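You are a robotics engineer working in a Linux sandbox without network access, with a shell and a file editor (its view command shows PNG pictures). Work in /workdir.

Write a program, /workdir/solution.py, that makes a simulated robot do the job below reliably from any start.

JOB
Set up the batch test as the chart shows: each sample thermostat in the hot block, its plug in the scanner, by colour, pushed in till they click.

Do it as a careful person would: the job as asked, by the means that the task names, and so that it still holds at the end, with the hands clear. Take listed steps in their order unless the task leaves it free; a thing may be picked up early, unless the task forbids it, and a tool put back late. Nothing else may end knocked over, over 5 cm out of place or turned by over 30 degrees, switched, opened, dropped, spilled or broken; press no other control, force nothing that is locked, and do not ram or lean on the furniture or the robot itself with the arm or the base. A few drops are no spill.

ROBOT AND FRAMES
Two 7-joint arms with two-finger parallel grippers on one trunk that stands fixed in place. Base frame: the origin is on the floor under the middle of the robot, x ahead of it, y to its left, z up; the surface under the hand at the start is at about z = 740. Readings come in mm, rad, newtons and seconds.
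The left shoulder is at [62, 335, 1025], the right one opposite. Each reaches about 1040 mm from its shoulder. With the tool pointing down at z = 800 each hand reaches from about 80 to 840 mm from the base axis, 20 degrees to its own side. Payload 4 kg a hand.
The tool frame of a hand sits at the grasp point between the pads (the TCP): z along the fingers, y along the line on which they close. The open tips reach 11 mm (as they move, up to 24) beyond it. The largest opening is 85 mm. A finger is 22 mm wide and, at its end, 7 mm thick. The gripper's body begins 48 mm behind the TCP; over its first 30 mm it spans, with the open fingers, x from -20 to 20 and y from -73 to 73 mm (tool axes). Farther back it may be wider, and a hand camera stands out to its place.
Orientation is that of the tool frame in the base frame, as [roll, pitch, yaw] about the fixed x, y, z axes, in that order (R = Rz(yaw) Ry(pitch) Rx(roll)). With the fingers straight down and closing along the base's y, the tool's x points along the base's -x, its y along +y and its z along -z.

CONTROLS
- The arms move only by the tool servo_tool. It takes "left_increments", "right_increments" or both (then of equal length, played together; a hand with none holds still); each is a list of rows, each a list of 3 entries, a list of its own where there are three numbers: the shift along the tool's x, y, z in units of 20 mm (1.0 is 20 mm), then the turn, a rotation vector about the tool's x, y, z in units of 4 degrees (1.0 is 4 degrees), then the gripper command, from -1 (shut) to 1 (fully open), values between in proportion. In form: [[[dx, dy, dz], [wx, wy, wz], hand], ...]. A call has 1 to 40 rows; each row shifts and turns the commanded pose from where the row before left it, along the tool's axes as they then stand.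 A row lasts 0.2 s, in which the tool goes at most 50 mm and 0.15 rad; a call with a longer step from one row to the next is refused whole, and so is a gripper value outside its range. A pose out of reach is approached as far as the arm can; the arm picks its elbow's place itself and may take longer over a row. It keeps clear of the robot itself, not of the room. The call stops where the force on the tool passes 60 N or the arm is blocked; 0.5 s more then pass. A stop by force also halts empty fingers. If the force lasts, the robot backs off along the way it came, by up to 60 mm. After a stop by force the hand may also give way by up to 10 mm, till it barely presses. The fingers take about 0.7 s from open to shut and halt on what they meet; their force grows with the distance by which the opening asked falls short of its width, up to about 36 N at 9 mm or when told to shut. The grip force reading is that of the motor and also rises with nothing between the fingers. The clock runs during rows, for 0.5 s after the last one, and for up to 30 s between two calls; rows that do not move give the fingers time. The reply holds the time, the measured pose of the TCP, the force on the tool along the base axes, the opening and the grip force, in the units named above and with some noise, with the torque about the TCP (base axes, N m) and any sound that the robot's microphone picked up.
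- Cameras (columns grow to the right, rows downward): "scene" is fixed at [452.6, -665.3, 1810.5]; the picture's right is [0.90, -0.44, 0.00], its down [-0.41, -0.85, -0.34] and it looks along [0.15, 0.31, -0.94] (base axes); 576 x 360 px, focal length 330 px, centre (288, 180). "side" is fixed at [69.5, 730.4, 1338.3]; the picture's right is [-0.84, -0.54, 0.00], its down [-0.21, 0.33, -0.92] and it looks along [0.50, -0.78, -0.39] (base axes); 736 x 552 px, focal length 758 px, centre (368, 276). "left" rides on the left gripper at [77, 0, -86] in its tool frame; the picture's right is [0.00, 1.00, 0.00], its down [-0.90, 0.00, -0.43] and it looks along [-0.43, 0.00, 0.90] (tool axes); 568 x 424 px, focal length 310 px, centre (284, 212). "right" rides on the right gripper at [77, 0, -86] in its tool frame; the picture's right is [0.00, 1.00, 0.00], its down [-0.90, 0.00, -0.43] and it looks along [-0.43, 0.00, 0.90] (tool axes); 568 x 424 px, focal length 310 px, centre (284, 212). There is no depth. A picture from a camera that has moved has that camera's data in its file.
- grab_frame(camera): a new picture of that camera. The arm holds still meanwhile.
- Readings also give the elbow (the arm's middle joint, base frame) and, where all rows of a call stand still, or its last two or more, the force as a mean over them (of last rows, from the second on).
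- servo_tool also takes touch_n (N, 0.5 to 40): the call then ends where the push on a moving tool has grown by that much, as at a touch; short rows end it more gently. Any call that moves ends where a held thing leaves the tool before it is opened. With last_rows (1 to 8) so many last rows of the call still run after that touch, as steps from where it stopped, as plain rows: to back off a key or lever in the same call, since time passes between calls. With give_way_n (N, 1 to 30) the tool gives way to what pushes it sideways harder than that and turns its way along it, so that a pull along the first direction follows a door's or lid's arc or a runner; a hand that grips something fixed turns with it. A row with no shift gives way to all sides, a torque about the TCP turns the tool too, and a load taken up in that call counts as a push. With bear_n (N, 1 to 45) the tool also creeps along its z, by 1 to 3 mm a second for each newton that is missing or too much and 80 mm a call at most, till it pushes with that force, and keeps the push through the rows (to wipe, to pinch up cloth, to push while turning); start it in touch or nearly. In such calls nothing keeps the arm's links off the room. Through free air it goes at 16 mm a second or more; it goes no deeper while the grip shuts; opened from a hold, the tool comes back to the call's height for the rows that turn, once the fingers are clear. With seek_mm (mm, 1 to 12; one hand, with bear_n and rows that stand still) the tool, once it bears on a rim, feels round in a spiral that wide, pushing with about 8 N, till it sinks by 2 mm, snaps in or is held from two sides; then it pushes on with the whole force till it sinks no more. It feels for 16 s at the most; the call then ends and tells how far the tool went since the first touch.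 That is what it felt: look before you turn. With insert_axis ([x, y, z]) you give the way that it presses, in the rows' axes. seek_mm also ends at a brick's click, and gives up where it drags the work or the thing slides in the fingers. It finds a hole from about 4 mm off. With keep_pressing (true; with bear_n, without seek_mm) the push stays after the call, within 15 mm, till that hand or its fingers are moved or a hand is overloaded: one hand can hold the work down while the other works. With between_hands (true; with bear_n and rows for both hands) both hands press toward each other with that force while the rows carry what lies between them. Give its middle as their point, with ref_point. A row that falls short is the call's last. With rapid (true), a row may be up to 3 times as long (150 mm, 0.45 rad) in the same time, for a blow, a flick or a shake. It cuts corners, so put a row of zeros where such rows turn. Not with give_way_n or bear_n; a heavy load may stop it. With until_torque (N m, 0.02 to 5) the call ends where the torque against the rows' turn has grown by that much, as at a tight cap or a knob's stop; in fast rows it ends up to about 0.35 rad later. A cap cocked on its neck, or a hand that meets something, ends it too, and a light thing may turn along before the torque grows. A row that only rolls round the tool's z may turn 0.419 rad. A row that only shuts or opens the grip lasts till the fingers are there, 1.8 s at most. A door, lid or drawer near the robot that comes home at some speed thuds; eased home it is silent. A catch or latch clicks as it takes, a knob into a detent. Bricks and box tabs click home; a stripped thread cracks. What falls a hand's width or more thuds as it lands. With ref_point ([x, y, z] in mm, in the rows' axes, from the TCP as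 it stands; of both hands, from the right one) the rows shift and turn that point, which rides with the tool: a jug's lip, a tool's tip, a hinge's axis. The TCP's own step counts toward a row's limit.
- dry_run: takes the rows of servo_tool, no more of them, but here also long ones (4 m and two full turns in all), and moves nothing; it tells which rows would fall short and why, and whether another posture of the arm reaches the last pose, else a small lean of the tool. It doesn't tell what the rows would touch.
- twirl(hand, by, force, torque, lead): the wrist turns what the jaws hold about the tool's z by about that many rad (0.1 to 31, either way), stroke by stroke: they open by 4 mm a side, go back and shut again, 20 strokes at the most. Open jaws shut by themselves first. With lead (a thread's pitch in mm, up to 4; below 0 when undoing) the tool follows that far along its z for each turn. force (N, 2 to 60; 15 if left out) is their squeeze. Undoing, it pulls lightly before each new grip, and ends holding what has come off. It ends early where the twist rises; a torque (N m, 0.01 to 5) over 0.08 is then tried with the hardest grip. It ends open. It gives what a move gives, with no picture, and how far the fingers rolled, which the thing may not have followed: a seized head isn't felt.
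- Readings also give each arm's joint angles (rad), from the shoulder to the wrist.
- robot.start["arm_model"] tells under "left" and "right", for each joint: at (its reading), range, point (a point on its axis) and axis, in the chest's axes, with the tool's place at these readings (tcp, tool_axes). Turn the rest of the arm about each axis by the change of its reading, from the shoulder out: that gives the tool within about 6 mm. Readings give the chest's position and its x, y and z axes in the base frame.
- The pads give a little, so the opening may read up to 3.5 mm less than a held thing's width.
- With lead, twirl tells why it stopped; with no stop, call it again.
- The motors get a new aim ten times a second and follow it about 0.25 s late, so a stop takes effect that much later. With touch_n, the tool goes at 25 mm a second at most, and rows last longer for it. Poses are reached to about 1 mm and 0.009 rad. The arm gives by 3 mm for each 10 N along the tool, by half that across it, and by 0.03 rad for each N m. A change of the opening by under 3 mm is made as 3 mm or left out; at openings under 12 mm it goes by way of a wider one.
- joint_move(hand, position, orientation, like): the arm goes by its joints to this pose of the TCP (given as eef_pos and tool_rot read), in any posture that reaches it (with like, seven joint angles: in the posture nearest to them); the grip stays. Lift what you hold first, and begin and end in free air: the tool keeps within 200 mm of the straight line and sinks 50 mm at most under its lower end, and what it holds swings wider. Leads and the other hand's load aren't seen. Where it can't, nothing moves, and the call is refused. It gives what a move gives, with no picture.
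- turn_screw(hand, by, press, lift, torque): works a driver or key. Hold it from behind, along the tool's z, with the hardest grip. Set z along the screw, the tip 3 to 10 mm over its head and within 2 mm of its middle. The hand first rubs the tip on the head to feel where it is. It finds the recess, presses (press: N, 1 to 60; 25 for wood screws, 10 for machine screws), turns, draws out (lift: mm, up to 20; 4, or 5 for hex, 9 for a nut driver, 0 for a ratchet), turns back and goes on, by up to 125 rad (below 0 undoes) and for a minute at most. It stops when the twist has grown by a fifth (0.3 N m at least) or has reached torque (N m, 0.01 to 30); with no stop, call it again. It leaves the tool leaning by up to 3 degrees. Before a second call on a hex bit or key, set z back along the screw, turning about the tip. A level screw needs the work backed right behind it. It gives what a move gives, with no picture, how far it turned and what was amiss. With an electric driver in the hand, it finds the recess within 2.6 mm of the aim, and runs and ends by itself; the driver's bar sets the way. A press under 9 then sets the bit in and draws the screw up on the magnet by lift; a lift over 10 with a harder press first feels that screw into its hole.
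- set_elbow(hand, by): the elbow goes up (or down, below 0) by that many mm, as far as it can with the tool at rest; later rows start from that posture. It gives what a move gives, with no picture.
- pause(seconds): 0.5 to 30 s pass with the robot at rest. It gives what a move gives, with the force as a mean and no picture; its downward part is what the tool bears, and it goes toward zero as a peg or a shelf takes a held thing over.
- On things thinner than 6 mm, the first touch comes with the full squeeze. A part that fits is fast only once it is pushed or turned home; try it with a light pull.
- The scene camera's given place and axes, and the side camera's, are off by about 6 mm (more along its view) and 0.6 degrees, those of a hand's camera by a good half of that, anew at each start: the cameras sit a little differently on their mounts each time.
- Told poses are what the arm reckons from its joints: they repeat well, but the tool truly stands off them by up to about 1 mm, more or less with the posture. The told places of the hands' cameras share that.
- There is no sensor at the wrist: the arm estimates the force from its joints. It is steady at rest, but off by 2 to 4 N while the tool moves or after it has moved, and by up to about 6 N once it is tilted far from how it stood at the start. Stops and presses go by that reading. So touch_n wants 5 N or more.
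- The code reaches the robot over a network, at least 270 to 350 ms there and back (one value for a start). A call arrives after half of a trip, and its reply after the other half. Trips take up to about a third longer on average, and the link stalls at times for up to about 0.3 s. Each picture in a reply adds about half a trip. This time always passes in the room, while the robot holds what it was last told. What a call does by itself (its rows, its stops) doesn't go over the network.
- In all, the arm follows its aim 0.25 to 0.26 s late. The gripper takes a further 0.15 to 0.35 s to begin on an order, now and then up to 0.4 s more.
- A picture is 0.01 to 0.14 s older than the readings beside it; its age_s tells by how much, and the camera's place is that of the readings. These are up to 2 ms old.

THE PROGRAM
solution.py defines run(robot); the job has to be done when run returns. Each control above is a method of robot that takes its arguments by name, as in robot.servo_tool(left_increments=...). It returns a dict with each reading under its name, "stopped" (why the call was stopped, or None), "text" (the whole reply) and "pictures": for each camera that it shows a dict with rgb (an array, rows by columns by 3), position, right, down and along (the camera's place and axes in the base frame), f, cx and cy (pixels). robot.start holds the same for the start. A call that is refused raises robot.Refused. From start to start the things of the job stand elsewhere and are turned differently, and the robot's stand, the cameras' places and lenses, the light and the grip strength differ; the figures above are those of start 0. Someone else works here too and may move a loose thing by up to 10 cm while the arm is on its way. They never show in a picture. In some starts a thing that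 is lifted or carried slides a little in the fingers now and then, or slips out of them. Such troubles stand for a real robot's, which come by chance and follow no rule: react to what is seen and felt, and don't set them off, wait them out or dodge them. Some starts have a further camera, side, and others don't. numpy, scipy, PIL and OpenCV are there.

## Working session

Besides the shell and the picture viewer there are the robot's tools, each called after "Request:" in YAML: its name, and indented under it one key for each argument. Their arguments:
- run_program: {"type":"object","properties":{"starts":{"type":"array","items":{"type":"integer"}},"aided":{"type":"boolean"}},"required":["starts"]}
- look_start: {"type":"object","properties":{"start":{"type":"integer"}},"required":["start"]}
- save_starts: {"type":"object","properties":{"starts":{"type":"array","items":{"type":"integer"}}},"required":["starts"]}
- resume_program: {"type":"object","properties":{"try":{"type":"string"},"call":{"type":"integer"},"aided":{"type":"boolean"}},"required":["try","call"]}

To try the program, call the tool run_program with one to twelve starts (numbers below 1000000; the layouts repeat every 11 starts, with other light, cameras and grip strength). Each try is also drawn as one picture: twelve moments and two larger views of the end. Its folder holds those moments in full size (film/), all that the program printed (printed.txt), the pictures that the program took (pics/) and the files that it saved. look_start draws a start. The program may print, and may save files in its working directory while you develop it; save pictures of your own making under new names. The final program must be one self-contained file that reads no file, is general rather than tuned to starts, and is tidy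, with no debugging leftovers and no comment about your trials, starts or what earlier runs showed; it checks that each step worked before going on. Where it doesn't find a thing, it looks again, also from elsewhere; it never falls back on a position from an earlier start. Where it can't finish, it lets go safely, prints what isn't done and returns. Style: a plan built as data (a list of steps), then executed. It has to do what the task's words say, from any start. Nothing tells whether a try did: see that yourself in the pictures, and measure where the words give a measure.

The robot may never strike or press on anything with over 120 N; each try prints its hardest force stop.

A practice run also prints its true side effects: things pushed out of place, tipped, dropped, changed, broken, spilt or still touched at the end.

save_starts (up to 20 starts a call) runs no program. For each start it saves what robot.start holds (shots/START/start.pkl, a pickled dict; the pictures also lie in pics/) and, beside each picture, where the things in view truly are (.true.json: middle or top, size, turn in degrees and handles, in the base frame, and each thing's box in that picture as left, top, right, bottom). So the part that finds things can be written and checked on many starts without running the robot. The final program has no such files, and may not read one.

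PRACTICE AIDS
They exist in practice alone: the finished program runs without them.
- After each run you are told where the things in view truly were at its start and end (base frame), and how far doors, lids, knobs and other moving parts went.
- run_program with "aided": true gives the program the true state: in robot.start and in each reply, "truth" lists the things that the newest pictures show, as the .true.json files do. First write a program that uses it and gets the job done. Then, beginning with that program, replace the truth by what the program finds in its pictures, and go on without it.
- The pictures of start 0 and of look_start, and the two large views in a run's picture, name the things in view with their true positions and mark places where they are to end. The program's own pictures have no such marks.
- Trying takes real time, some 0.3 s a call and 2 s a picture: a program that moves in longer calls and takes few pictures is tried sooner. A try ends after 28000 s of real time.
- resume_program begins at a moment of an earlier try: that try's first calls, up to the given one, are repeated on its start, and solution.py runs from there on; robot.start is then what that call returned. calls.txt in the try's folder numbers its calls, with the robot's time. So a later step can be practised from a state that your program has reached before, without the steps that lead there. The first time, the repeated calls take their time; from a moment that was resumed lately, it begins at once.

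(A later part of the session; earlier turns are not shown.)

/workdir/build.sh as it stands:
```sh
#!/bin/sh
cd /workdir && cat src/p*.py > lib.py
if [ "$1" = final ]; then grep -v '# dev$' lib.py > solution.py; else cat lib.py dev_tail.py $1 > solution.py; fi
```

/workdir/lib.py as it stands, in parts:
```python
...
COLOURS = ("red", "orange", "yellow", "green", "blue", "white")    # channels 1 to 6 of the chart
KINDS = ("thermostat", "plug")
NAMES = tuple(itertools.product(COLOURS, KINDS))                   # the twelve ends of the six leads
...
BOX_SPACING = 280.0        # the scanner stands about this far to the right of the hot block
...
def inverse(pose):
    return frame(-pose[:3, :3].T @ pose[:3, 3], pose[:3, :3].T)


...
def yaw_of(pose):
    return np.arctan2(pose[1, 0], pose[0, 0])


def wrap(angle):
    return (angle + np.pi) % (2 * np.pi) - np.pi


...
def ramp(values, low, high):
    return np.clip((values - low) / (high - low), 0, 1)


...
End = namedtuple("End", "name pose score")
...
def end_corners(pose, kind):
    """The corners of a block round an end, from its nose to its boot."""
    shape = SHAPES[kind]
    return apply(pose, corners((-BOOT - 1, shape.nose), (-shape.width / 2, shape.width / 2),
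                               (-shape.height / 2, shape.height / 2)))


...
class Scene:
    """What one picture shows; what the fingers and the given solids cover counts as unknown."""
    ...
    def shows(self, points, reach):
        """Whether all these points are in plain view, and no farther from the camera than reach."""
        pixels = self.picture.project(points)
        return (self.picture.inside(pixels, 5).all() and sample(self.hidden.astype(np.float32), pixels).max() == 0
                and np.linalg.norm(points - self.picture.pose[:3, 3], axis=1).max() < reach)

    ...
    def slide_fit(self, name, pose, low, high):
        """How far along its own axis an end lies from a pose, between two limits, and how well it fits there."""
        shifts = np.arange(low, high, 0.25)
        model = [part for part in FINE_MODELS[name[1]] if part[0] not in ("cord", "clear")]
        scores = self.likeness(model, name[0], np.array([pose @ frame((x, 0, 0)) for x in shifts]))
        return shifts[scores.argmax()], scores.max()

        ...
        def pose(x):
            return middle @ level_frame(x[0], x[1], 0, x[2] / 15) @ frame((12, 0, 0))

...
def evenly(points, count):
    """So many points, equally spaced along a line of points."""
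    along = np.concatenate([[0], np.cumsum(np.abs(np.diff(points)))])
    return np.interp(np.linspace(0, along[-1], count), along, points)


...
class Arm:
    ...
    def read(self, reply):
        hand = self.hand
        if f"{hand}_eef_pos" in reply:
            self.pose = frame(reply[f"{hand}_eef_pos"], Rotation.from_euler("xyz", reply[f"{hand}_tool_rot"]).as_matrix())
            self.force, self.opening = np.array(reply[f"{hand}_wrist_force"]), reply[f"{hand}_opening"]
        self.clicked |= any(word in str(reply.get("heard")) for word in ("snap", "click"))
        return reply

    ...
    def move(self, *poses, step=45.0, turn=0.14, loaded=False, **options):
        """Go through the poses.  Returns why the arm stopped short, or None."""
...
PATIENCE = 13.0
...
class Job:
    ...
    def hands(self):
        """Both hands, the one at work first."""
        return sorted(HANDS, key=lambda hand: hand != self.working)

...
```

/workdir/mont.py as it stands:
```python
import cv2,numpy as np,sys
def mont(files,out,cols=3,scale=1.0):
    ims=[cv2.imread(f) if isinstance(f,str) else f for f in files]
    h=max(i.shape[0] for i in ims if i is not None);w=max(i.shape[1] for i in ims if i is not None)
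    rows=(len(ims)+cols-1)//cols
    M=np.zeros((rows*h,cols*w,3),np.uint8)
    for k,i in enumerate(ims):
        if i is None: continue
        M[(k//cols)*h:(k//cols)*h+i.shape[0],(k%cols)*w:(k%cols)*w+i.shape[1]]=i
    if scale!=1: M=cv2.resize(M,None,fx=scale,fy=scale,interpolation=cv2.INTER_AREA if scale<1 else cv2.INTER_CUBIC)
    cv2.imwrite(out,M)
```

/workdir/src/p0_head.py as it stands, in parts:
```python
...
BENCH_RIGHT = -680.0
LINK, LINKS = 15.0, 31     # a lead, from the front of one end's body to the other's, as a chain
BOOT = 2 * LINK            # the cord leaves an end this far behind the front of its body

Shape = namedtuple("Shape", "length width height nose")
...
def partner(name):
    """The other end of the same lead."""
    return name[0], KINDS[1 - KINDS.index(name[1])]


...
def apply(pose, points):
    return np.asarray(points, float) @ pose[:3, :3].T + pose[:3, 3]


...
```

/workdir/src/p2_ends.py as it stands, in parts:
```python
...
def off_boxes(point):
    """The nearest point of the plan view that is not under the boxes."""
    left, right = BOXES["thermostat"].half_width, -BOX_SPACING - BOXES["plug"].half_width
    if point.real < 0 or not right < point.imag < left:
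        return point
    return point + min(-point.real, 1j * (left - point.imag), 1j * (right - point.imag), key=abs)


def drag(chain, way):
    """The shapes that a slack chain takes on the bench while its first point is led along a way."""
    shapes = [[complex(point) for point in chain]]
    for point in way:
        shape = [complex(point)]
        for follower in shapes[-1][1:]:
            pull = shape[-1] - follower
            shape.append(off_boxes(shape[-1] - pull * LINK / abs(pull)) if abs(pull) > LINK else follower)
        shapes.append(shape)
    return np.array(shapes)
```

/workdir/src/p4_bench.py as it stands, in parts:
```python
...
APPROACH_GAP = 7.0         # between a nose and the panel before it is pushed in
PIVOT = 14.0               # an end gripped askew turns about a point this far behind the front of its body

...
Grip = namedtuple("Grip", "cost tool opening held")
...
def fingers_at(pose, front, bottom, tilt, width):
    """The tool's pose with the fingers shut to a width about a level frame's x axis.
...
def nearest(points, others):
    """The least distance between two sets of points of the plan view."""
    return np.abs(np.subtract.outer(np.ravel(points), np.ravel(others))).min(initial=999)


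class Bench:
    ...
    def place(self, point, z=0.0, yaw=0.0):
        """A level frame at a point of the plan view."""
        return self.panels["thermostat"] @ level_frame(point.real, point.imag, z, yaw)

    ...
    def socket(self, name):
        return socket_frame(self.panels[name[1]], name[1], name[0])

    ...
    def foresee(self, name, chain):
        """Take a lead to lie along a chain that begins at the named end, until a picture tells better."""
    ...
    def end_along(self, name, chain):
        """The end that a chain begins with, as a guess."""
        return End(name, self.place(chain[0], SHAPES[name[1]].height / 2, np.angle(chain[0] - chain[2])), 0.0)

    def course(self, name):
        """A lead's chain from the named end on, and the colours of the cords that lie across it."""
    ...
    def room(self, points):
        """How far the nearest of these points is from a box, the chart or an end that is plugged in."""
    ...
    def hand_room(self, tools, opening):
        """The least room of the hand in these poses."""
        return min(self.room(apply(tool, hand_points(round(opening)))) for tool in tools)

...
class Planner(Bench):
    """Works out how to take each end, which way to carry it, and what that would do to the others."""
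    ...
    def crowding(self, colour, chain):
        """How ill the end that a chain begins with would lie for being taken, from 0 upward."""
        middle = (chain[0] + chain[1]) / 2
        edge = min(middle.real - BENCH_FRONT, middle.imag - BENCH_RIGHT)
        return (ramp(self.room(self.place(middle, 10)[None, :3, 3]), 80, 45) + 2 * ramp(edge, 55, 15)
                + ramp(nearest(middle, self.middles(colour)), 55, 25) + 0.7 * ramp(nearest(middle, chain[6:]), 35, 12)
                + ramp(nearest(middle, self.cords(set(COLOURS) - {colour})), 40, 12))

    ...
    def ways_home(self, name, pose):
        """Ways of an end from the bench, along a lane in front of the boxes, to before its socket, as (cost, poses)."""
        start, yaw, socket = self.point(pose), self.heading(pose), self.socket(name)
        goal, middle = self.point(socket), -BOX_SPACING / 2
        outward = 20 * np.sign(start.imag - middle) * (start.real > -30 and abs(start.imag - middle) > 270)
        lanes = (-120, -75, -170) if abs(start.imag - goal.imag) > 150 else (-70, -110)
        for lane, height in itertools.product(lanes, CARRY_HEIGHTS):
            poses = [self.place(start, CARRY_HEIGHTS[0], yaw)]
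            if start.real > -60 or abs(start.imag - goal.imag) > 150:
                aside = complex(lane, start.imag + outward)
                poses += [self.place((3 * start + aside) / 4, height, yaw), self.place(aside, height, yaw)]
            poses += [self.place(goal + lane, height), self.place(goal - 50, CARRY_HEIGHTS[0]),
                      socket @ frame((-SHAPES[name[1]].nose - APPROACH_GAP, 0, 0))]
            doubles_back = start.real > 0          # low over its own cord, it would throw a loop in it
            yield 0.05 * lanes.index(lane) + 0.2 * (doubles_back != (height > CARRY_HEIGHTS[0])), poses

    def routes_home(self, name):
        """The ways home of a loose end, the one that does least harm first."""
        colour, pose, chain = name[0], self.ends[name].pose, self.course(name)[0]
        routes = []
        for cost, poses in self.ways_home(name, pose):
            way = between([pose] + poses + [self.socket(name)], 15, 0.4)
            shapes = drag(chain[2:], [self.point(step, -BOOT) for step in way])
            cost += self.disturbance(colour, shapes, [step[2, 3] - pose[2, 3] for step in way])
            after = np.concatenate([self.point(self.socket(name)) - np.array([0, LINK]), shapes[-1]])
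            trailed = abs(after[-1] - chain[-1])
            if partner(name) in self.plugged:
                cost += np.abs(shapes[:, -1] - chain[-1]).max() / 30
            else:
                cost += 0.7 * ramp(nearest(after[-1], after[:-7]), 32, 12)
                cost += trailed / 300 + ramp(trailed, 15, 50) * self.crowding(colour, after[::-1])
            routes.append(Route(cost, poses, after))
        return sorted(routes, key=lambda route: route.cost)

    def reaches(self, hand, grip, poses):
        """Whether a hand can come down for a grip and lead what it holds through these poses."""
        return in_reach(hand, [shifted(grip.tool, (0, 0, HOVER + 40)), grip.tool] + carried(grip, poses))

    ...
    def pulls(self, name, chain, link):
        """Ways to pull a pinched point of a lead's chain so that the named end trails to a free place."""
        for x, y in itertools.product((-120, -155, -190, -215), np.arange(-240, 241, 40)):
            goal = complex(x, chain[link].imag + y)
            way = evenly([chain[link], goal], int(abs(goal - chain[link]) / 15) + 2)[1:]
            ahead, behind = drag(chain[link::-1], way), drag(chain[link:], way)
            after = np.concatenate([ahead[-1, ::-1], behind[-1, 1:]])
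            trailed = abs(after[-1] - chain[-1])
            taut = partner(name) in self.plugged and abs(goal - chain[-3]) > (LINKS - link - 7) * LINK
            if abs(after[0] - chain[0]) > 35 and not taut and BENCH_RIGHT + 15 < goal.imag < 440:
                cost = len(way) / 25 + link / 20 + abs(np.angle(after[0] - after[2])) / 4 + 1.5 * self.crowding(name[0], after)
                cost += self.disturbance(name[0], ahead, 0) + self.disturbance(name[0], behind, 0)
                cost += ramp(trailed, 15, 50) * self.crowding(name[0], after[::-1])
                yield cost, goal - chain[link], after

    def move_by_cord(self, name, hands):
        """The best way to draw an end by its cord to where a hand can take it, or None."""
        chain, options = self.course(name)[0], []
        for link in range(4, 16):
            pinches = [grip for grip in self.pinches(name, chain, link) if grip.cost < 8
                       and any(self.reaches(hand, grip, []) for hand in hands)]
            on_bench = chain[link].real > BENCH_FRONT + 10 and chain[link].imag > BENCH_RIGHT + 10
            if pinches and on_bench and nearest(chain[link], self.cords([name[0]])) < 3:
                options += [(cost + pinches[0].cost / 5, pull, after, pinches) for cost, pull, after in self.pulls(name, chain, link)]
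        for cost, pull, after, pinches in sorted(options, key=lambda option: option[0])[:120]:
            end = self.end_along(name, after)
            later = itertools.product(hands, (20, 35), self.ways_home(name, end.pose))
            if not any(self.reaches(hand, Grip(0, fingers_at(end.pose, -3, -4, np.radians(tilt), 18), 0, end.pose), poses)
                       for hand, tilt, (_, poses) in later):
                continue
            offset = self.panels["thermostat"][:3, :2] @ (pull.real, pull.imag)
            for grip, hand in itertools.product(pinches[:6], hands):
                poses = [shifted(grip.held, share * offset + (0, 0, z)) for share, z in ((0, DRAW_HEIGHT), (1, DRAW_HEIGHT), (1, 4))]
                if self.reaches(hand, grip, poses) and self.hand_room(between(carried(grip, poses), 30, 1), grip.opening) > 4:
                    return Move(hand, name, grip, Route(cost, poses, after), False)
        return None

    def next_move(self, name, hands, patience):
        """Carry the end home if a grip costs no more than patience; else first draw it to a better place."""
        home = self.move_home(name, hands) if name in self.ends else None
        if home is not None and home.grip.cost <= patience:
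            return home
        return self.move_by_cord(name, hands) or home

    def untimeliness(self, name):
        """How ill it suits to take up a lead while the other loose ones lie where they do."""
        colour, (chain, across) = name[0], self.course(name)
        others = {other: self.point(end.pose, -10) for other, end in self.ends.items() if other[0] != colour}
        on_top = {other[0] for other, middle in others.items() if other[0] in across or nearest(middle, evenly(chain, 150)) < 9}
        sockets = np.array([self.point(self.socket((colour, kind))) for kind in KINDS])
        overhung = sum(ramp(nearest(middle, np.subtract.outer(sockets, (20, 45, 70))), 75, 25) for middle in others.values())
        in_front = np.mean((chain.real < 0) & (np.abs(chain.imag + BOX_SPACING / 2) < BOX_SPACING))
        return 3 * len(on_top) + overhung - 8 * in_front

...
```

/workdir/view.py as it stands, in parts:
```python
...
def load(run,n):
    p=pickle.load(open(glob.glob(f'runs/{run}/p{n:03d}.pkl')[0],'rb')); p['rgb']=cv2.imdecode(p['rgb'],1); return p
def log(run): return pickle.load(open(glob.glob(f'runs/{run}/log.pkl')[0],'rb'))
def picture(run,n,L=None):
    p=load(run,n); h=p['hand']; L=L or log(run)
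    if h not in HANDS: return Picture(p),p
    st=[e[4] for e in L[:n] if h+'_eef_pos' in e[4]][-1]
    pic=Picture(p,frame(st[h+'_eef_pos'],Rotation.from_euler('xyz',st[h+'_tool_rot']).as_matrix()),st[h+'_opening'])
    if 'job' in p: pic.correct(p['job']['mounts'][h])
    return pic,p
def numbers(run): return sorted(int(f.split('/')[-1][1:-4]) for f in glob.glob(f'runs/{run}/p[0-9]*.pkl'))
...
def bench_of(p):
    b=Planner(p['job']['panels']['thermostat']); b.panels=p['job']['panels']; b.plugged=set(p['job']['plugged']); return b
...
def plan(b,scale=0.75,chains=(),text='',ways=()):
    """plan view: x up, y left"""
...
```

```bash
cd /workdir && python - <<'EOF'
s=open('src/p2_ends.py').read()
a=s.index('def drag')
s=s[:a]+'''def drag(chain, way, anchored=False):
    """The shapes that a slack chain takes on the bench while its first point is led along a way."""
    def led(points, first):
        shape = [complex(first)]
        for follower in points[1:]:
            pull = shape[-1] - follower
            shape.append(off_boxes(shape[-1] - pull * link / abs(pull)) if abs(pull) > link else follower)
        return shape

    link, shapes = max(LINK, np.median(np.abs(np.diff(chain)))), [[complex(point) for point in chain]]
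    for point in way:
        shape = led(shapes[-1], point)
        for _ in range(2 * anchored):
            shape = led(led(shape[::-1], chain[-1])[::-1], point)
        shapes.append(shape)
    return np.array(shapes)


'''
open('src/p2_ends.py','w').write(s)
s=open('src/p0_head.py').read()
s=s.replace('''LINK, LINKS = 15.0, 31     # a lead, from the front of one end's body to the other's, as a chain
BOOT = 2 * LINK            # the cord leaves an end this far behind the front of its body
''','''LINK, LINKS = 14.0, 31     # a lead, from the front of one end's body to the other's, as a chain
BOOT = 30.0                # the cord leaves an end this far, or two links, behind the front of its body
''')
open('src/p0_head.py','w').write(s)
s=open('src/p4_bench.py').read()
s=s.replace('''                aside = complex(lane, start.imag + outward)
''','''                aside = complex(lane, start.imag + (outward if start.real > -40 else 0.35 * (goal - start).imag))
''')
s=s.replace('''        outward = 20 * np.sign(start.imag - middle) * (start.real > -30 and abs(start.imag - middle) > 270)
''','''        outward = 20 * np.sign(start.imag - middle) * (abs(start.imag - middle) > 270)
''')
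s=s.replace('''            shapes = drag(chain[2:], [self.point(step, -BOOT) for step in way])
''','''            shapes = drag(chain[2:], [self.point(step, -BOOT) for step in way], partner(name) in self.plugged)
''')
s=s.replace('''                cost += np.abs(shapes[:, -1] - chain[-1]).max() / 30
''','''                anchor = apply(self.socket(partner(name)), (-BOOT, 0, 0))
                spans = [np.linalg.norm(apply(step, (-BOOT, 0, 0)) - anchor) for step in way]
                cost += (max(spans + [SLACK_SPAN]) - max(spans[0], SLACK_SPAN)) / 8
''')
s=s.replace("np.array([0, LINK]), shapes[-1]","np.array([0, BOOT / 2]), shapes[-1]")
s=s.replace("drag(chain[link:], way)","drag(chain[link:], way, partner(name) in self.plugged)")
s=s.replace('''PIVOT = 14.0 ''','''SLACK_SPAN = 320.0         # a cord whose two boots are nearer together than this hangs slack
PIVOT = 14.0 ''')
open('src/p4_bench.py','w').write(s)
EOF
./build.sh && python t12.py 3 4 8
```

```text
3 18s bt:R20(0,0.1) bp:R15(1,0.0) op:R20sw55(9,0.1) ot:R15(1,0.0) wp:R20(0,0.0) wt:R20sw55(11,0.1) [DRAW rt:R25(1,4.1)] rt:R25(2,0.2) [DRAW rp:R10(1,2.7)] [DRAW rp:R25(2,2.5)] rp:R20(6,0.0) yt:R45(5,0.1) yp:R25(1,0.1) gp:R20(0,0.4) gt:R15(1,0.2)
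4 19s bt:R25sw-40(8,0.1) bp:R20(0,0.0) [DRAW op:R10(1,2.6)] op:R20(2,0.0) ot:L20(4,0.0) rt:L35sw-55(12,0.0) [DRAW rp:L25(2,3.0)] [DRAW rp:L40(3,3.4)] [DRAW rp:L25(1,2.1)] rp:L20(0,0.0) wp:R20(0,0.0) wt:R30sw40(10,0.0) gp:R20(0,0.1) gt:R20(0,0.0) yt:L20(0,0.1) yp:L20(0,0.0)
8 23s wt:R15sw40(8,0.3) wp:R15sw-20(8,1.6) bt:R20(0,0.0) bp:R15sw40(8,0.0) [DRAW op:R10(3,3.0)] op:R20(0,0.0) ot:R20(0,0.0) gp:R15(1,0.1) gt:R15(1,0.1) rt:R15(2,0.0) [DRAW rp:R25(1,2.7)] [DRAW rp:R10(1,1.6)] rp:R20(2,0.0) [DRAW yt:R40(3,3.3)] yt:R40(15,0.1) [DRAW yp:R25(1,0.9)] yp:R20(0,0.1)
```

View /workdir/v/sim4.png

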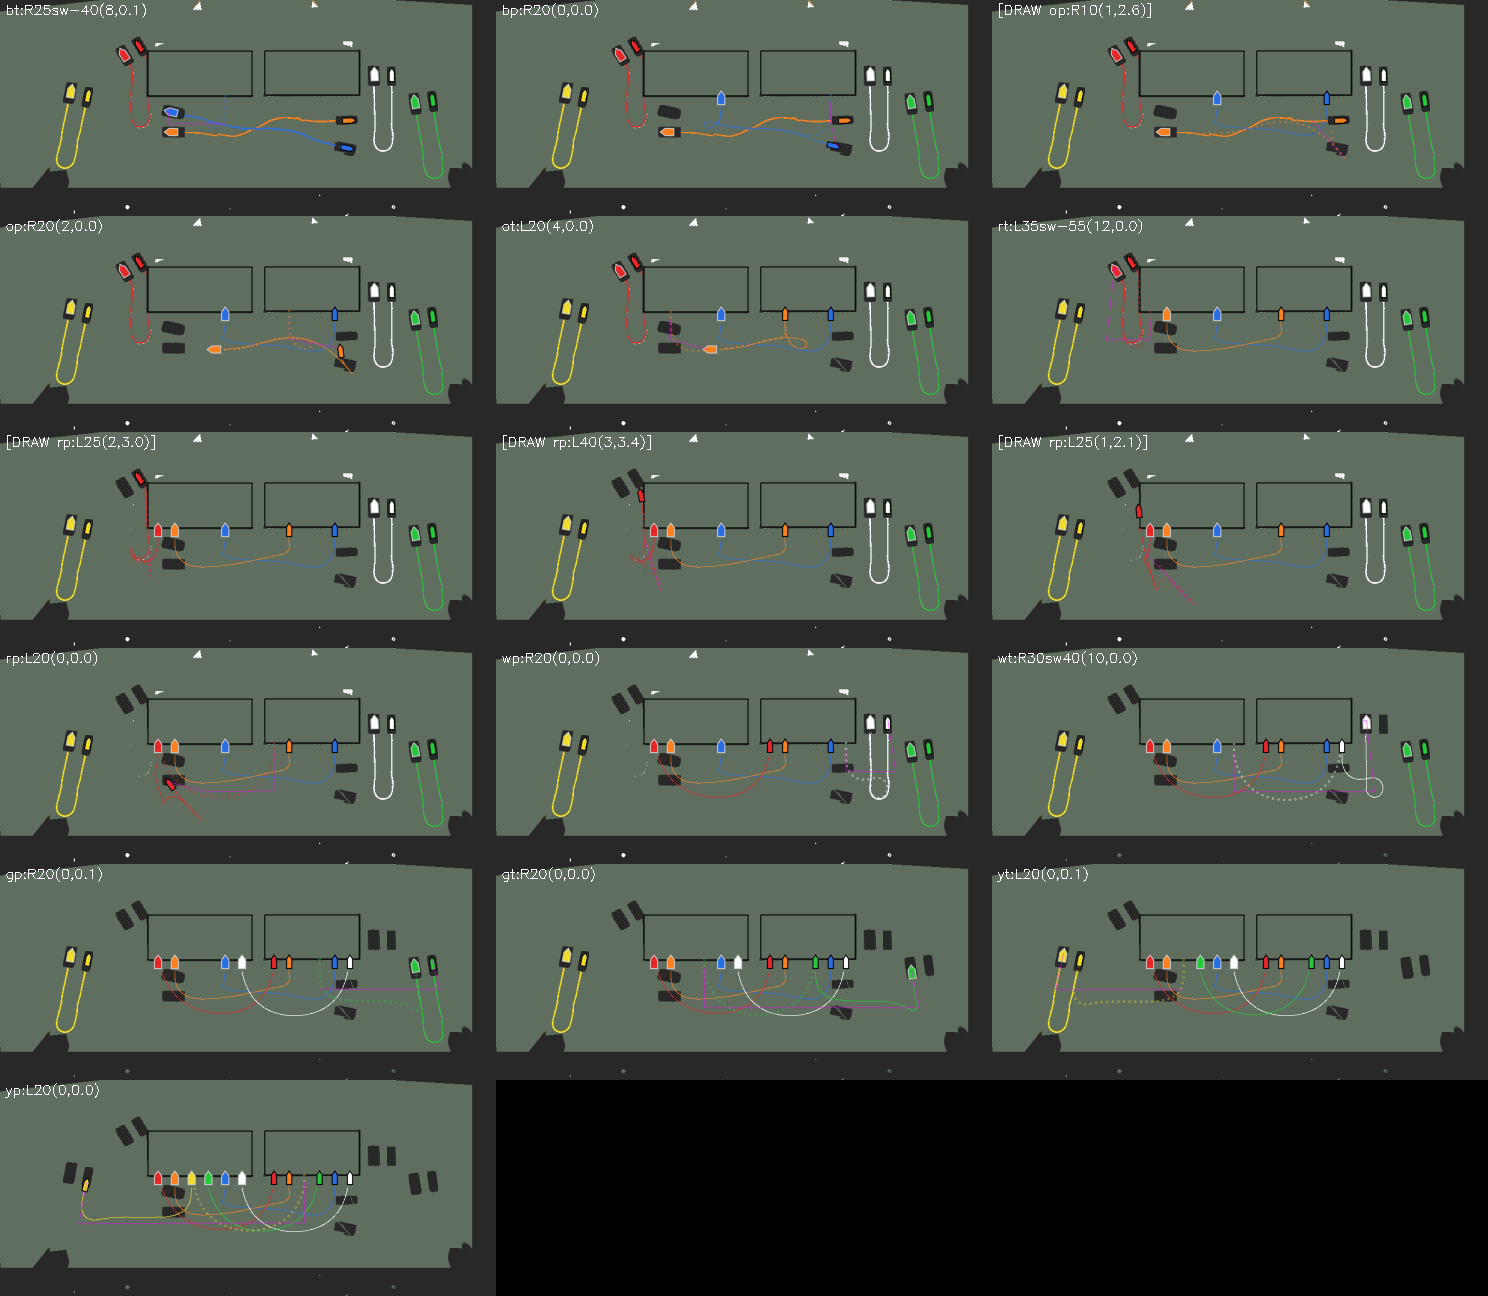

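```bash
cd /workdir && python - <<'EOF'
s=open('src/p4_bench.py').read()
a=s.index('    def untimeliness')
s=s[:a]+'''    def untimeliness(self, colour):
        """How ill it suits to take up a lead while the other loose ones lie where they do."""
        names = [name for name in self.ends if name[0] == colour]
        if not names:
            return 20.0
        chain, across = self.course(names[0])
        others = {other: self.point(end.pose, -10) for other, end in self.ends.items() if other[0] != colour}
        on_top = {other[0] for other, middle in others.items() if other[0] in across or nearest(middle, evenly(chain, 150)) < 9}
        sockets = np.array([self.point(self.socket((colour, kind))) for kind in KINDS])
        overhung = sum(ramp(nearest(middle, np.subtract.outer(sockets, (20, 45, 70))), 75, 25) for middle in others.values())
        in_front = np.mean((chain.real < 0) & (np.abs(chain.imag + BOX_SPACING / 2) < BOX_SPACING))
        return 3 * len(on_top) + overhung - 8 * in_front + min(self.routes_home(name)[0].cost for name in names)

    def awkwardness(self, move):
        """How ill it suits to begin a lead with this move."""
        goal, other_end = self.point(self.socket(move.name)), self.course(move.name)[0][-1]
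        curls = (goal.imag - other_end.imag) * (1 if move.name[1] == "thermostat" else -1) < 0
        return move.route.cost + move.grip.cost / 20 + 0.6 * curls
'''
s=s.replace('''        return (ramp(self.room(self.place(middle, 10)[None, :3, 3]), 80, 45) + 2 * ramp(edge, 55, 15)
''','''        return (3 * ramp(self.room(self.place(middle, 10)[None, :3, 3]), 85, 15) ** 2 + 2 * ramp(edge, 55, 15)
''')
s=s.replace('''        for cost, pull, after, pinches in sorted(options, key=lambda option: option[0])[:120]:
            end = self.end_along(name, after)
            later = itertools.product(hands, (20, 35), self.ways_home(name, end.pose))
            if not any(self.reaches(hand, Grip(0, fingers_at(end.pose, -3, -4, np.radians(tilt), 18), 0, end.pose), poses)
                       for hand, tilt, (_, poses) in later):
                continue
''','''        options = sorted(options, key=lambda option: option[0])[:120]
        promising = (option for option in options if self.within_grasp(self.end_along(name, option[2]), hands))
        for cost, pull, after, pinches in itertools.chain(promising, options):
''')
s=s.replace('''    def move_by_cord(self, name, hands):
''','''    def within_grasp(self, end, hands):
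        """Whether a hand could take an end square from where it lies, and bring it home."""
        for hand, tilt, (_, poses) in itertools.product(hands, (20, 35), self.ways_home(end.name, end.pose)):
            grip = Grip(0, fingers_at(end.pose, -3, -4, np.radians(tilt), 18), 32, end.pose)
            if self.reaches(hand, grip, poses) and self.hand_room([grip.tool], grip.opening) > 4:
                return True
        return False

    def move_by_cord(self, name, hands):
''')
s=s.replace("for x, y in itertools.product((-120, -155, -190, -215), np.arange(-240, 241, 40)):","for x, y in itertools.product((-80, -120, -155, -190, -215), np.arange(-240, 241, 40)):")
open('src/p4_bench.py','w').write(s)
EOF
cat > t12.py <<'EOF'
"""simulate the planner on the surveyed layouts"""
from view import *
import time
def saved(i):
    panels,ends,cells=pickle.load(open(f'v/bench{i}.pkl','rb')); b=Planner(panels['thermostat']); b.panels=panels; b.ends={k:End(*v) for k,v in ends.items()}; b.cells=cells; return b
def do(m):
    name=m.name
    hands.sort(key=lambda h:h!=m.hand)
    s='%s%s:%s%.0f'%(name[0][0],name[1][0],m.hand[0].upper(),np.degrees(np.arccos(-m.grip.tool[2,2])))
    if m.home:
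        sw=np.degrees(wrap(yaw_of(m.grip.held)-yaw_of(b.ends[name].pose)))
        s+=('' if abs(sw)<1 else 'sw%.0f'%sw)+'(%.0f,%.1f)'%(m.grip.cost,m.route.cost)
    else: s='[DRAW '+s+'(%.0f,%.1f)]'%(m.grip.cost,m.route.cost)
    ims.append(plan(b,0.6,[(name[0],m.route.chain)],s,[[b.point(m.grip.held)]+[b.point(p) for p in m.route.poses]]))
    out.append(s)
    if m.home: b.plugged.add(name); del b.ends[name]
    b.foresee(name,m.route.chain)
if __name__=='__main__':
  for i in [int(a) for a in sys.argv[1:] if a.isdigit()] or range(11):
    b=saved(i); hands=['right','left']; t0=time.time(); out=[]; todo=list(COLOURS); ims=[]; pat=dict.fromkeys(NAMES,PATIENCE)
    while todo:
        c=min(todo,key=b.untimeliness); todo.remove(c)
        for _ in range(4):
            ms=[b.next_move((c,k),hands,pat[c,k]) for k in KINDS]
            d=[m for m in ms if m and not m.home]
            if not d: break
            m=min(d,key=lambda m:m.route.cost); do(m); pat[m.name]+=10
        first=min([m for m in ms if m],key=b.awkwardness).name
        for name in (first,partner(first)):
          for _ in range(4):
            m=b.next_move(name,hands,pat[name]); pat[name]+=10
            if m is None: out.append('!!'+name[0][0]+name[1][0]); break
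            do(m)
            if m.home: break
    print(i,'%.0fs'%(time.time()-t0),' '.join(out)); mont(ims,f'v/sim{i}.png',3)
EOF
./build.sh && (python t12.py 0 1 2 3 4 > /tmp/a.txt & python t12.py 5 6 7 8 9 10 > /tmp/b.txt; wait; cat /tmp/a.txt /tmp/b.txt)
```

```text
0 16s op:R25sw40(8,0.4) ot:R20sw-55(10,0.0) bt:R20(0,0.1) bp:R20(0,0.0) wt:R20(0,0.3) wp:R20(0,0.0) [DRAW gp:R25(2,1.0)] gp:R20(0,0.1) gt:R20(0,0.0) rp:R20(0,0.3) rt:R20(0,0.0) [DRAW yp:R10(0,1.1)] yt:R25(1,0.0) yp:R20(0,0.0)
1 11s bt:R20(0,0.0) bp:R20(0,0.5) [DRAW op:R10(3,3.8)] op:R20(0,0.0) ot:R20(5,0.0) wp:R20(0,0.0) wt:R20(0,0.0) yt:L20(0,0.1) yp:L35(3,0.0) gp:R20(0,0.1) gt:R20(0,0.0) rp:R20(0,0.4) rt:R25(1,0.0)
2 9s op:R15(1,0.1) ot:R20sw-40(7,0.0) bt:R20(0,0.2) bp:R15(1,0.0) wt:R20(0,0.7) wp:R15(1,0.0) gp:R15(1,0.1) gt:R15(1,0.1) rp:R20(0,0.4) rt:R20(0,0.0) yt:R20(0,0.1) yp:R20(0,0.1)
3 15s bt:R20(0,0.1) bp:R15(1,0.0) op:R20sw55(9,0.1) ot:R15(1,0.0) wp:R20(0,0.0) wt:R20sw55(11,0.1) [DRAW rp:R25(1,3.4)] rt:R35(3,0.1) rp:R20(3,0.0) yt:R45(5,0.1) yp:R25(1,0.1) gp:R20(0,0.4) gt:R15(1,0.4)
4 16s bt:R25sw-40(8,0.1) bp:R20(0,0.0) [DRAW op:R10(1,2.6)] op:R20(2,0.0) ot:L20(4,0.0) [DRAW rp:L10(1,3.6)] rp:L20(0,0.3) rt:L20(0,0.0) wp:R20(0,0.0) wt:R30sw40(10,0.0) gp:R20(0,0.1) gt:R20(0,0.0) yt:L20(0,0.1) yp:L20(0,0.0)
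5 9s op:R20(2,0.3) ot:R20(0,0.0) bt:R20(0,0.2) bp:R15(1,0.3) wt:R15(7,0.1) wp:R15(1,0.0) rp:R20(0,0.3) rt:R20(0,0.0) yt:R20(0,0.1) yp:R15sw40(10,0.0) gp:R20(0,0.2) gt:R20(0,0.1)
6 10s op:R20(0,0.1) ot:R25(1,0.0) bt:R20(0,0.2) bp:R20(0,0.0) rt:L20(0,0.4) rp:L15sw-20(7,0.1) yt:L20(0,0.0) yp:L25sw-20(8,0.0) wp:R20(2,0.0) wt:R25(1,0.0) gp:R20(0,0.1) gt:R20(0,0.0)
7 9s op:R20(0,0.0) ot:R25(1,0.0) bp:R20(0,0.6) bt:R20(0,0.0) yt:L20(0,0.0) yp:L25(2,0.0) rp:L20(0,0.6) rt:L20(0,0.0) wt:R20(0,0.6) wp:R20(0,0.0) gt:R25(1,1.3) gp:R20(0,0.0)
8 25s wt:R15sw40(8,0.3) wp:R15sw-20(8,1.6) [DRAW op:R10(1,2.4)] op:R20(0,0.0) ot:R20(0,0.0) bt:R20(0,0.0) bp:R15sw40(8,0.0) [DRAW rp:R10(0,1.0)] rp:R20(0,0.6) rt:R20(0,0.0) gp:R15(1,0.1) gt:R15(1,0.1) [DRAW yt:R40(3,2.7)] [DRAW yp:R25(2,1.4)] yt:R35(3,0.0) yp:R20(0,0.1)
9 10s op:R20(0,0.0) ot:L20(0,0.0) bt:L20(0,0.1) bp:R20(0,0.0) rt:L20(0,0.0) rp:L25sw-40(8,0.1) yt:L20(0,0.0) yp:L20(0,0.0) wt:R20(0,0.3) wp:R20(0,0.0) gp:R20(0,0.1) gt:R20(0,0.0)
10 12s op:R20(2,0.0) ot:R25(1,0.0) bp:R20(0,0.2) bt:R20(0,0.0) [DRAW wt:R10(2,1.5)] wt:R20(0,0.3) wp:R20(0,0.0) rt:L20(0,0.0) rp:L25sw-40(8,0.1) gp:R20(0,0.1) gt:R20(0,0.0) yt:L20(0,0.1) yp:L25(1,0.0)
```

```bash
cd /workdir && cat > t13.py <<'EOF'
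from view import *
for run in sys.argv[1:]:
    L=log(run)
    for n in numbers(run):
        pic,p=picture(run,n,L)
        if 'job' not in p or not p['job']['plugged']: continue
        b=bench_of(p); sc=Scene(pic,b.panels['thermostat']); out=[]
        for name in NAMES:
            s=b.socket(name); sight=s[:3,3]-pic.pose[:3,3]; d=np.linalg.norm(sight)
            if sc.shows(end_corners(s,name[1]),260) and sight@s[:3,0]>0.3*d:
                x,score=sc.slide_fit(name,s,-13,3); out.append('%s%s%s %.1f %.2f'%(name[0][0],name[1][0],'*' if name in b.plugged else '',x,score))
        if out and p['names'][0] not in ('line_up',) and 'picture_from' in p['names'][:2] and 'line_up' not in p['names']: print(n,p['names'][1:3],' | '.join(out))
EOF
python t13.py 008_start12 008_start21 | cut -c1-200
```

```text
(no output)
```

```bash
cd /workdir && python - <<'EOF'
from view import *
import collections
run='008_start12'
print(collections.Counter(tuple(load(run,n)['names']) for n in numbers(run)))
EOF
```

```text
Counter({('picture', 'look_from', 'line_up', 'plug_in'): 27, ('picture', 'carry', 'plug_in'): 15, ('picture', 'push_home', 'plug_in'): 10, ('picture', 'look_from', 'plug_in'): 10, ('picture', 'calibrate', 'survey'): 7, ('picture', 'look_from', 'look_at', 'survey'): 6, ('picture', 'calibrate', 'look_from', 'look_at', 'survey'): 5, ('picture', 'look_from', 'look_at', 'line_up', 'plug_in'): 1})
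```

```bash
cd /workdir && sed -i "s/if out and p\['names'\]\[0\].*: print/if out and p['names'][1:3]==['look_from','plug_in']: print/; s/print(n,p\['names'\]\[1:3\],/print(n,/" t13.py && python t13.py 008_start12 008_start21 008_start16| cut -c1-220
```

```text
(no output)
```

```bash
cd /workdir && python - <<'EOF'
from view import *
run='008_start12'
L=log(run)
for n in numbers(run):
    pic,p=picture(run,n,L)
    if p['names'][1:3]==['look_from','plug_in']: print(n,p['job']['plugged'], apply(inverse(p['job']['panels']['thermostat']),pic.pose[:3,3]))
EOF
tail -5 t13.py
```

```text
85 {('red', 'plug')} [ -47.2 -184.8  235.9]
110 {('red', 'plug'), ('blue', 'thermostat')} [-48.1 -62.4 235.7]
136 {('blue', 'plug'), ('red', 'plug'), ('blue', 'thermostat')} [ -47.  -334.6  236.6]
162 {('blue', 'plug'), ('red', 'thermostat'), ('red', 'plug'), ('blue', 'thermostat')} [-47.5 104.9 235.6]
253 {('red', 'plug'), ('blue', 'thermostat'), ('blue', 'plug'), ('red', 'thermostat'), ('white', 'thermostat')} [ -47.7 -104.4  236.5]
281 {('red', 'plug'), ('blue', 'thermostat'), ('blue', 'plug'), ('red', 'thermostat'), ('white', 'thermostat'), ('white', 'plug')} [ -47.7 -371.5  236.6]
309 {('red', 'plug'), ('yellow', 'plug'), ('blue', 'thermostat'), ('blue', 'plug'), ('red', 'thermostat'), ('white', 'thermostat'), ('white', 'plug')} [ -47.6 -260.4  236.3]
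340 {('yellow', 'thermostat'), ('yellow', 'plug'), ('red', 'plug'), ('blue', 'thermostat'), ('blue', 'plug'), ('red', 'thermostat'), ('white', 'thermostat'), ('white', 'plug')} [-46.4  21.6 235.8]
367 {('yellow', 'thermostat'), ('yellow', 'plug'), ('red', 'plug'), ('blue', 'thermostat'), ('green', 'plug'), ('blue', 'plug'), ('red', 'thermostat'), ('white', 'thermostat'), ('white', 'plug')} [ -47.4 -297.6  236.8]
394 {('yellow', 'thermostat'), ('yellow', 'plug'), ('red', 'plug'), ('blue', 'thermostat'), ('green', 'thermostat'), ('green', 'plug'), ('blue', 'plug'), ('red', 'thermostat'), ('white', 'thermostat'), ('white', 'plug')} [-47.6 -19.8 236.4]
        for name in NAMES:
            s=b.socket(name); sight=s[:3,3]-pic.pose[:3,3]; d=np.linalg.norm(sight)
            if sc.shows(end_corners(s,name[1]),260) and sight@s[:3,0]>0.3*d:
                x,score=sc.slide_fit(name,s,-13,3); out.append('%s%s%s %.1f %.2f'%(name[0][0],name[1][0],'*' if name in b.plugged else '',x,score))
        if out and p['names'][1:3]==['look_from','plug_in']: print(n,' | '.join(out))
```

```bash
cd /workdir && sed -i "s/ and sight@s\[:3,0\]>0.3\*d//" t13.py && python t13.py 008_start12 008_start21 008_start16| cut -c1-220
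```

```text
85 rp* -0.5 0.44 | op -7.2 -0.50 | yp -10.0 -0.60 | gp -10.5 -0.60 | bt 2.2 -0.39 | bp -2.2 -0.60 | wt 2.8 -0.00
110 rp* -1.0 0.43 | ot -0.5 -0.41 | yt 0.5 -0.46 | gt 0.5 -0.45 | bt* -0.8 0.62 | wt 2.8 0.01
136 rp* 0.0 0.34 | op -10.0 -0.49 | yp -9.8 -0.59 | gp -10.2 -0.60 | bp* -0.8 0.52 | wp 2.8 -0.18
162 rt* -1.5 0.52 | ot -9.0 -0.48 | yt 0.8 -0.45 | gt -0.2 -0.40
253 rp* -1.0 0.26 | op -11.0 -0.60 | yt 1.5 -0.41 | gt 2.0 -0.44 | bt* -0.5 0.57 | wt* 0.0 0.67
281 op -10.5 -0.60 | yp -10.8 -0.60 | gp -10.8 -0.60 | bp* -1.2 0.40 | wp* -0.2 0.62
309 rp* -1.5 0.33 | op -11.0 -0.60 | yp* -1.5 0.39 | gp -11.0 -0.60 | bp* -1.5 0.35 | wp* -0.5 0.29
340 rt* -6.2 0.41 | ot -9.0 -0.47 | yt* 0.0 0.46 | gt 1.8 -0.46 | bt* -0.5 0.44 | wt* -0.5 0.52
367 rp* -1.2 0.26 | op -10.5 -0.60 | yp* -0.8 0.46 | gp* -0.8 0.48 | bp* -1.2 0.40 | wp* 0.5 0.42
394 rt* -5.8 0.53 | ot 2.0 -0.46 | yt* 0.0 0.46 | gt* -0.5 0.49 | bt* -0.5 0.54 | wt* 0.0 0.56
84 rp -9.5 -0.60 | ot 1.0 -0.41 | yt 2.2 -0.45 | gt 1.8 -0.43 | bt* -0.2 0.63 | wt 2.8 -0.08
108 rt 0.2 -0.46 | ot* -0.8 0.45 | yt -8.8 -0.49 | gt 0.8 -0.41 | bt* -1.0 0.53
137 rp -8.8 -0.60 | op* 0.5 0.45 | yp -9.8 -0.60 | gp -10.0 -0.60 | bp -9.8 -0.60 | wt 2.8 -0.13 | wp 2.8 -0.15
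167 op* -0.2 0.47 | yp -7.5 -0.60 | gp -8.2 -0.60 | bp* 0.2 0.58 | wp 2.8 -0.06
195 rt 2.5 -0.41 | ot* -0.8 0.52 | yt -9.0 -0.48 | gt* -0.2 0.54 | bt* -0.8 0.54 | wt 2.8 -0.11
225 rp -9.0 -0.60 | op* -0.2 0.43 | yp -10.5 -0.60 | gp* 0.2 0.53 | bp* 0.2 0.46 | wp 2.8 0.00
282 rp* -0.8 0.51 | op* 0.2 0.44 | yp -10.0 -0.60 | gp* 0.5 0.44 | bt* 0.0 0.60 | bp* 0.2 0.49 | wt 2.8 -0.09
314 rt* -1.0 0.54 | ot* -1.2 0.45 | yt 0.0 -0.45 | gt* -0.5 0.51
352 rp* -0.8 0.34 | op* 0.2 0.43 | yp* 0.0 0.45 | gp* 0.2 0.37 | bp* 0.0 0.36 | wp 2.8 -0.01
386 rt* -0.2 0.54 | ot* -0.5 0.45 | yt* 0.0 0.44 | gt* -0.2 0.46 | bt* -0.8 0.53 | wt 2.8 -0.21
75 rt 1.2 -0.47 | ot* -0.2 0.49 | yt -8.0 -0.51 | gt 0.5 -0.44 | bt 2.2 -0.40
104 rp -10.5 -0.60 | op* -0.2 0.50 | yp -10.5 -0.60 | gp -10.5 -0.60 | bp -10.2 -0.60 | wt 2.8 -0.16
130 rp 2.8 -0.60 | ot* 0.2 0.59 | yt 0.8 -0.46 | gt 2.2 -0.46 | bt* 0.0 0.64 | wt 2.8 -0.14
156 op* -0.2 0.43 | yp -10.2 -0.60 | gp -10.5 -0.60 | bp* 0.0 0.54 | wp 2.8 -0.18
180 rp* -0.2 0.54 | op* -0.5 0.43 | yp -10.5 -0.60 | gp -10.5 -0.60 | bt* 0.0 0.62 | wt 2.8 -0.13
210 rt* -0.2 0.55 | ot* 0.0 0.46 | yt 1.5 -0.45 | gt 1.0 -0.41
233 yp -10.2 -0.60 | gp -10.2 -0.60 | bp* -0.8 0.49 | wp* 0.5 0.62
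259 rp* -0.5 0.41 | op* -0.2 0.45 | yt 2.2 -0.42 | gt 1.2 -0.44 | bt* 0.0 0.58 | wt* 0.2 0.70
297 rt* -0.2 0.59 | ot* -0.2 0.53 | yt -8.2 -0.49 | gt* -0.2 0.52 | bt* -0.5 0.54 | wt* 0.0 0.55
336 rp* 0.0 0.52 | op* -0.2 0.44 | yp -10.5 -0.60 | gp* -0.8 0.48 | bp* -0.8 0.41 | wp* 0.5 0.40
424 rt* -0.2 0.56 | ot* 0.2 0.49 | yt* 0.2 0.49 | gt* 0.0 0.45 | bt* 0.0 0.50 | wt* -0.2 0.50
```

```bash
cd /workdir && python - <<'EOF'
import json
d=json.load(open('shots/0/pics/000_scene.true.json'))
print(d.keys())
for t in d['things']: print({k:v for k,v in t.items() if k not in('box',)})
EOF
head -c 1500 runs/008_start12/calls.txt; ls runs/008_start12 | grep -v '^p[0-9]'
```

```text
dict_keys(['time_s', 'things'])
{'name': 'red test lead', 'centre': [530.0, 28.0, 741.0], 'corners': [[606.0, -28.0, 745.0], [625.0, 12.0, 745.0], [469.0, 75.0, 740.0], [454.0, 45.0, 739.0]], 'top_z': 745.0}
{'name': 'red sample thermostat', 'centre': [646.0, 3.0, 745.0], 'size': [18.0, 10.0, 34.0], 'yaw': -113.0, 'tilt': 90, 'foot_top_z': [740.0, 750.0]}
{'name': 'red test plug', 'centre': [627.0, -37.0, 745.0], 'size': [13.0, 11.0, 34.0], 'yaw': -113.0, 'tilt': 90, 'foot_top_z': [740.0, 751.0]}
{'name': 'orange test lead', 'centre': [685.0, -290.0, 742.0], 'corners': [[680.0, -492.0, 745.0], [680.0, -492.0, 745.0], [691.0, -87.0, 745.0], [691.0, -87.0, 745.0]], 'top_z': 745.0}
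{'name': 'orange sample thermostat', 'centre': [691.0, -64.0, 745.0], 'size': [18.0, 10.0, 34.0], 'yaw': -2.0, 'tilt': 90, 'foot_top_z': [740.0, 750.0]}
{'name': 'orange test plug', 'centre': [679.0, -515.0, 745.0], 'size': [13.0, 11.0, 34.0], 'yaw': 178.0, 'tilt': 90, 'foot_top_z': [740.0, 751.0]}
{'name': 'yellow test lead', 'centre': [705.0, -2.0, 742.0], 'corners': [[792.0, -29.0, 745.0], [796.0, 14.0, 745.0], [630.0, 16.0, 741.0], [630.0, -13.0, 741.0]], 'top_z': 745.0}
{'name': 'yellow sample thermostat', 'centre': [819.0, 13.0, 745.0], 'size': [18.0, 10.0, 34.0], 'yaw': -93.0, 'tilt': 90, 'foot_top_z': [740.0, 750.0]}
{'name': 'yellow test plug', 'centre': [815.0, -31.0, 745.0], 'size': [13.0, 11.0, 34.0], 'yaw': -93.0, 'tilt': 90, 'foot_top_z': [740.0, 751.0]}
{'name': 'green test lead', 'centre': [596.0, -808.0, 742.0], 'corners': [[545.0, -866.0, 741.0], [682.0, -768.0, 745.0], [656.0, -732.0, 745.0], [526.0, -843.0, 741.0]], 'top_z': 745.0}
{'name': 'green sample thermostat', 'centre': [674.0, -718.0, 745.0], 'size': [18.0, 10.0, 34.0], 'yaw': -51.0, 'tilt': 90, 'foot_top_z': [740.0, 750.0]}
{'name': 'green test plug', 'centre': [699.0, -754.0, 745.0], 'size': [13.0, 11.0, 34.0], 'yaw': -52.0, 'tilt': 90, 'foot_top_z': [740.0, 751.0]}
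{'name': 'blue test lead', 'centre': [584.0, -337.0, 742.0], 'corners': [[598.0, -540.0, 745.0], [598.0, -540.0, 745.0], [571.0, -135.0, 745.0], [571.0, -135.0, 745.0]], 'top_z': 745.0}
{'name': 'blue sample thermostat', 'centre': [569.0, -112.0, 745.0], 'size': [18.0, 10.0, 34.0], 'yaw': 4.0, 'tilt': 90, 'foot_top_z': [740.0, 750.0]}
{'name': 'blue test plug', 'centre': [599.0, -562.0, 745.0], 'size': [13.0, 11.0, 34.0], 'yaw': -176.0, 'tilt': 90, 'foot_top_z': [740.0, 751.0]}
{'name': 'white test lead', 'centre': [564.0, -648.0, 742.0], 'corners': [[498.0, -686.0, 741.0], [654.0, -641.0, 745.0], [642.0, -599.0, 745.0], [489.0, -655.0, 741.0]], 'top_z': 745.0}
1 8.8 s joint_move
2 15.9 s joint_move
3 16.2 s dry_run
4 20.2 s servo_tool
5 20.5 s grab_frame
6 21.0 s dry_run
7 24.1 s servo_tool
8 24.4 s grab_frame
9 24.9 s dry_run
10 27.6 s servo_tool
11 27.9 s grab_frame
12 28.4 s dry_run
13 31.2 s servo_tool
14 31.6 s grab_frame
15 32.1 s dry_run
16 35.4 s servo_tool
17 35.8 s grab_frame
18 36.3 s dry_run
19 39.4 s servo_tool
20 39.7 s grab_frame
21 40.2 s dry_run
22 43.0 s servo_tool
23 43.4 s grab_frame
24 45.4 s dry_run
25 48.7 s servo_tool
26 49.0 s grab_frame
27 49.9 s dry_run
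28 52.7 s servo_tool
29 53.0 s grab_frame
30 54.0 s dry_run
31 56.6 s servo_tool
32 56.9 s grab_frame
33 57.8 s dry_run
34 60.0 s servo_tool
35 60.3 s grab_frame
36 61.1 s dry_run
37 66.4 s servo_tool
38 66.7 s grab_frame
39 67.6 s dry_run
40 73.7 s servo_tool
41 74.0 s dry_run
42 79.2 s servo_tool
43 79.6 s grab_frame
44 80.1 s dry_run
45 83.0 s servo_tool
46 83.4 s grab_frame
47 83.8 s dry_run
48 87.4 s servo_tool
49 87.7 s grab_frame
50 88.2 s dry_run
51 91.2 s servo_tool
52 91.5 s grab_frame
53 92.0 s dry_run
54 95.7 s servo_tool
55 96.0 s grab_frame
56 98.7 s dry_run
57 101.5 s servo_tool
58 101.9 s grab_frame
59 103.1 s dry_run
60 105.9 s servo_tool
61 106.2 s grab_frame
62 107.3 s dry_run
63 114.0 s joint_move
64 114.3 s dry_run
65 116.2 s servo_tool
66 117.5 s servo_tool
67 119.1 s servo_tool
68 120.7 s servo_tool
69 122.2 s servo_tool
70 122.4 s grab_frame
71 128.8 s servo_tool
72 129.1 s grab_frame
73 130.5 s servo_tool
74 132.0 s servo_tool
75 1calls.txt
film
film.png
log.pkl
pics
printed.txt
solution.py
```

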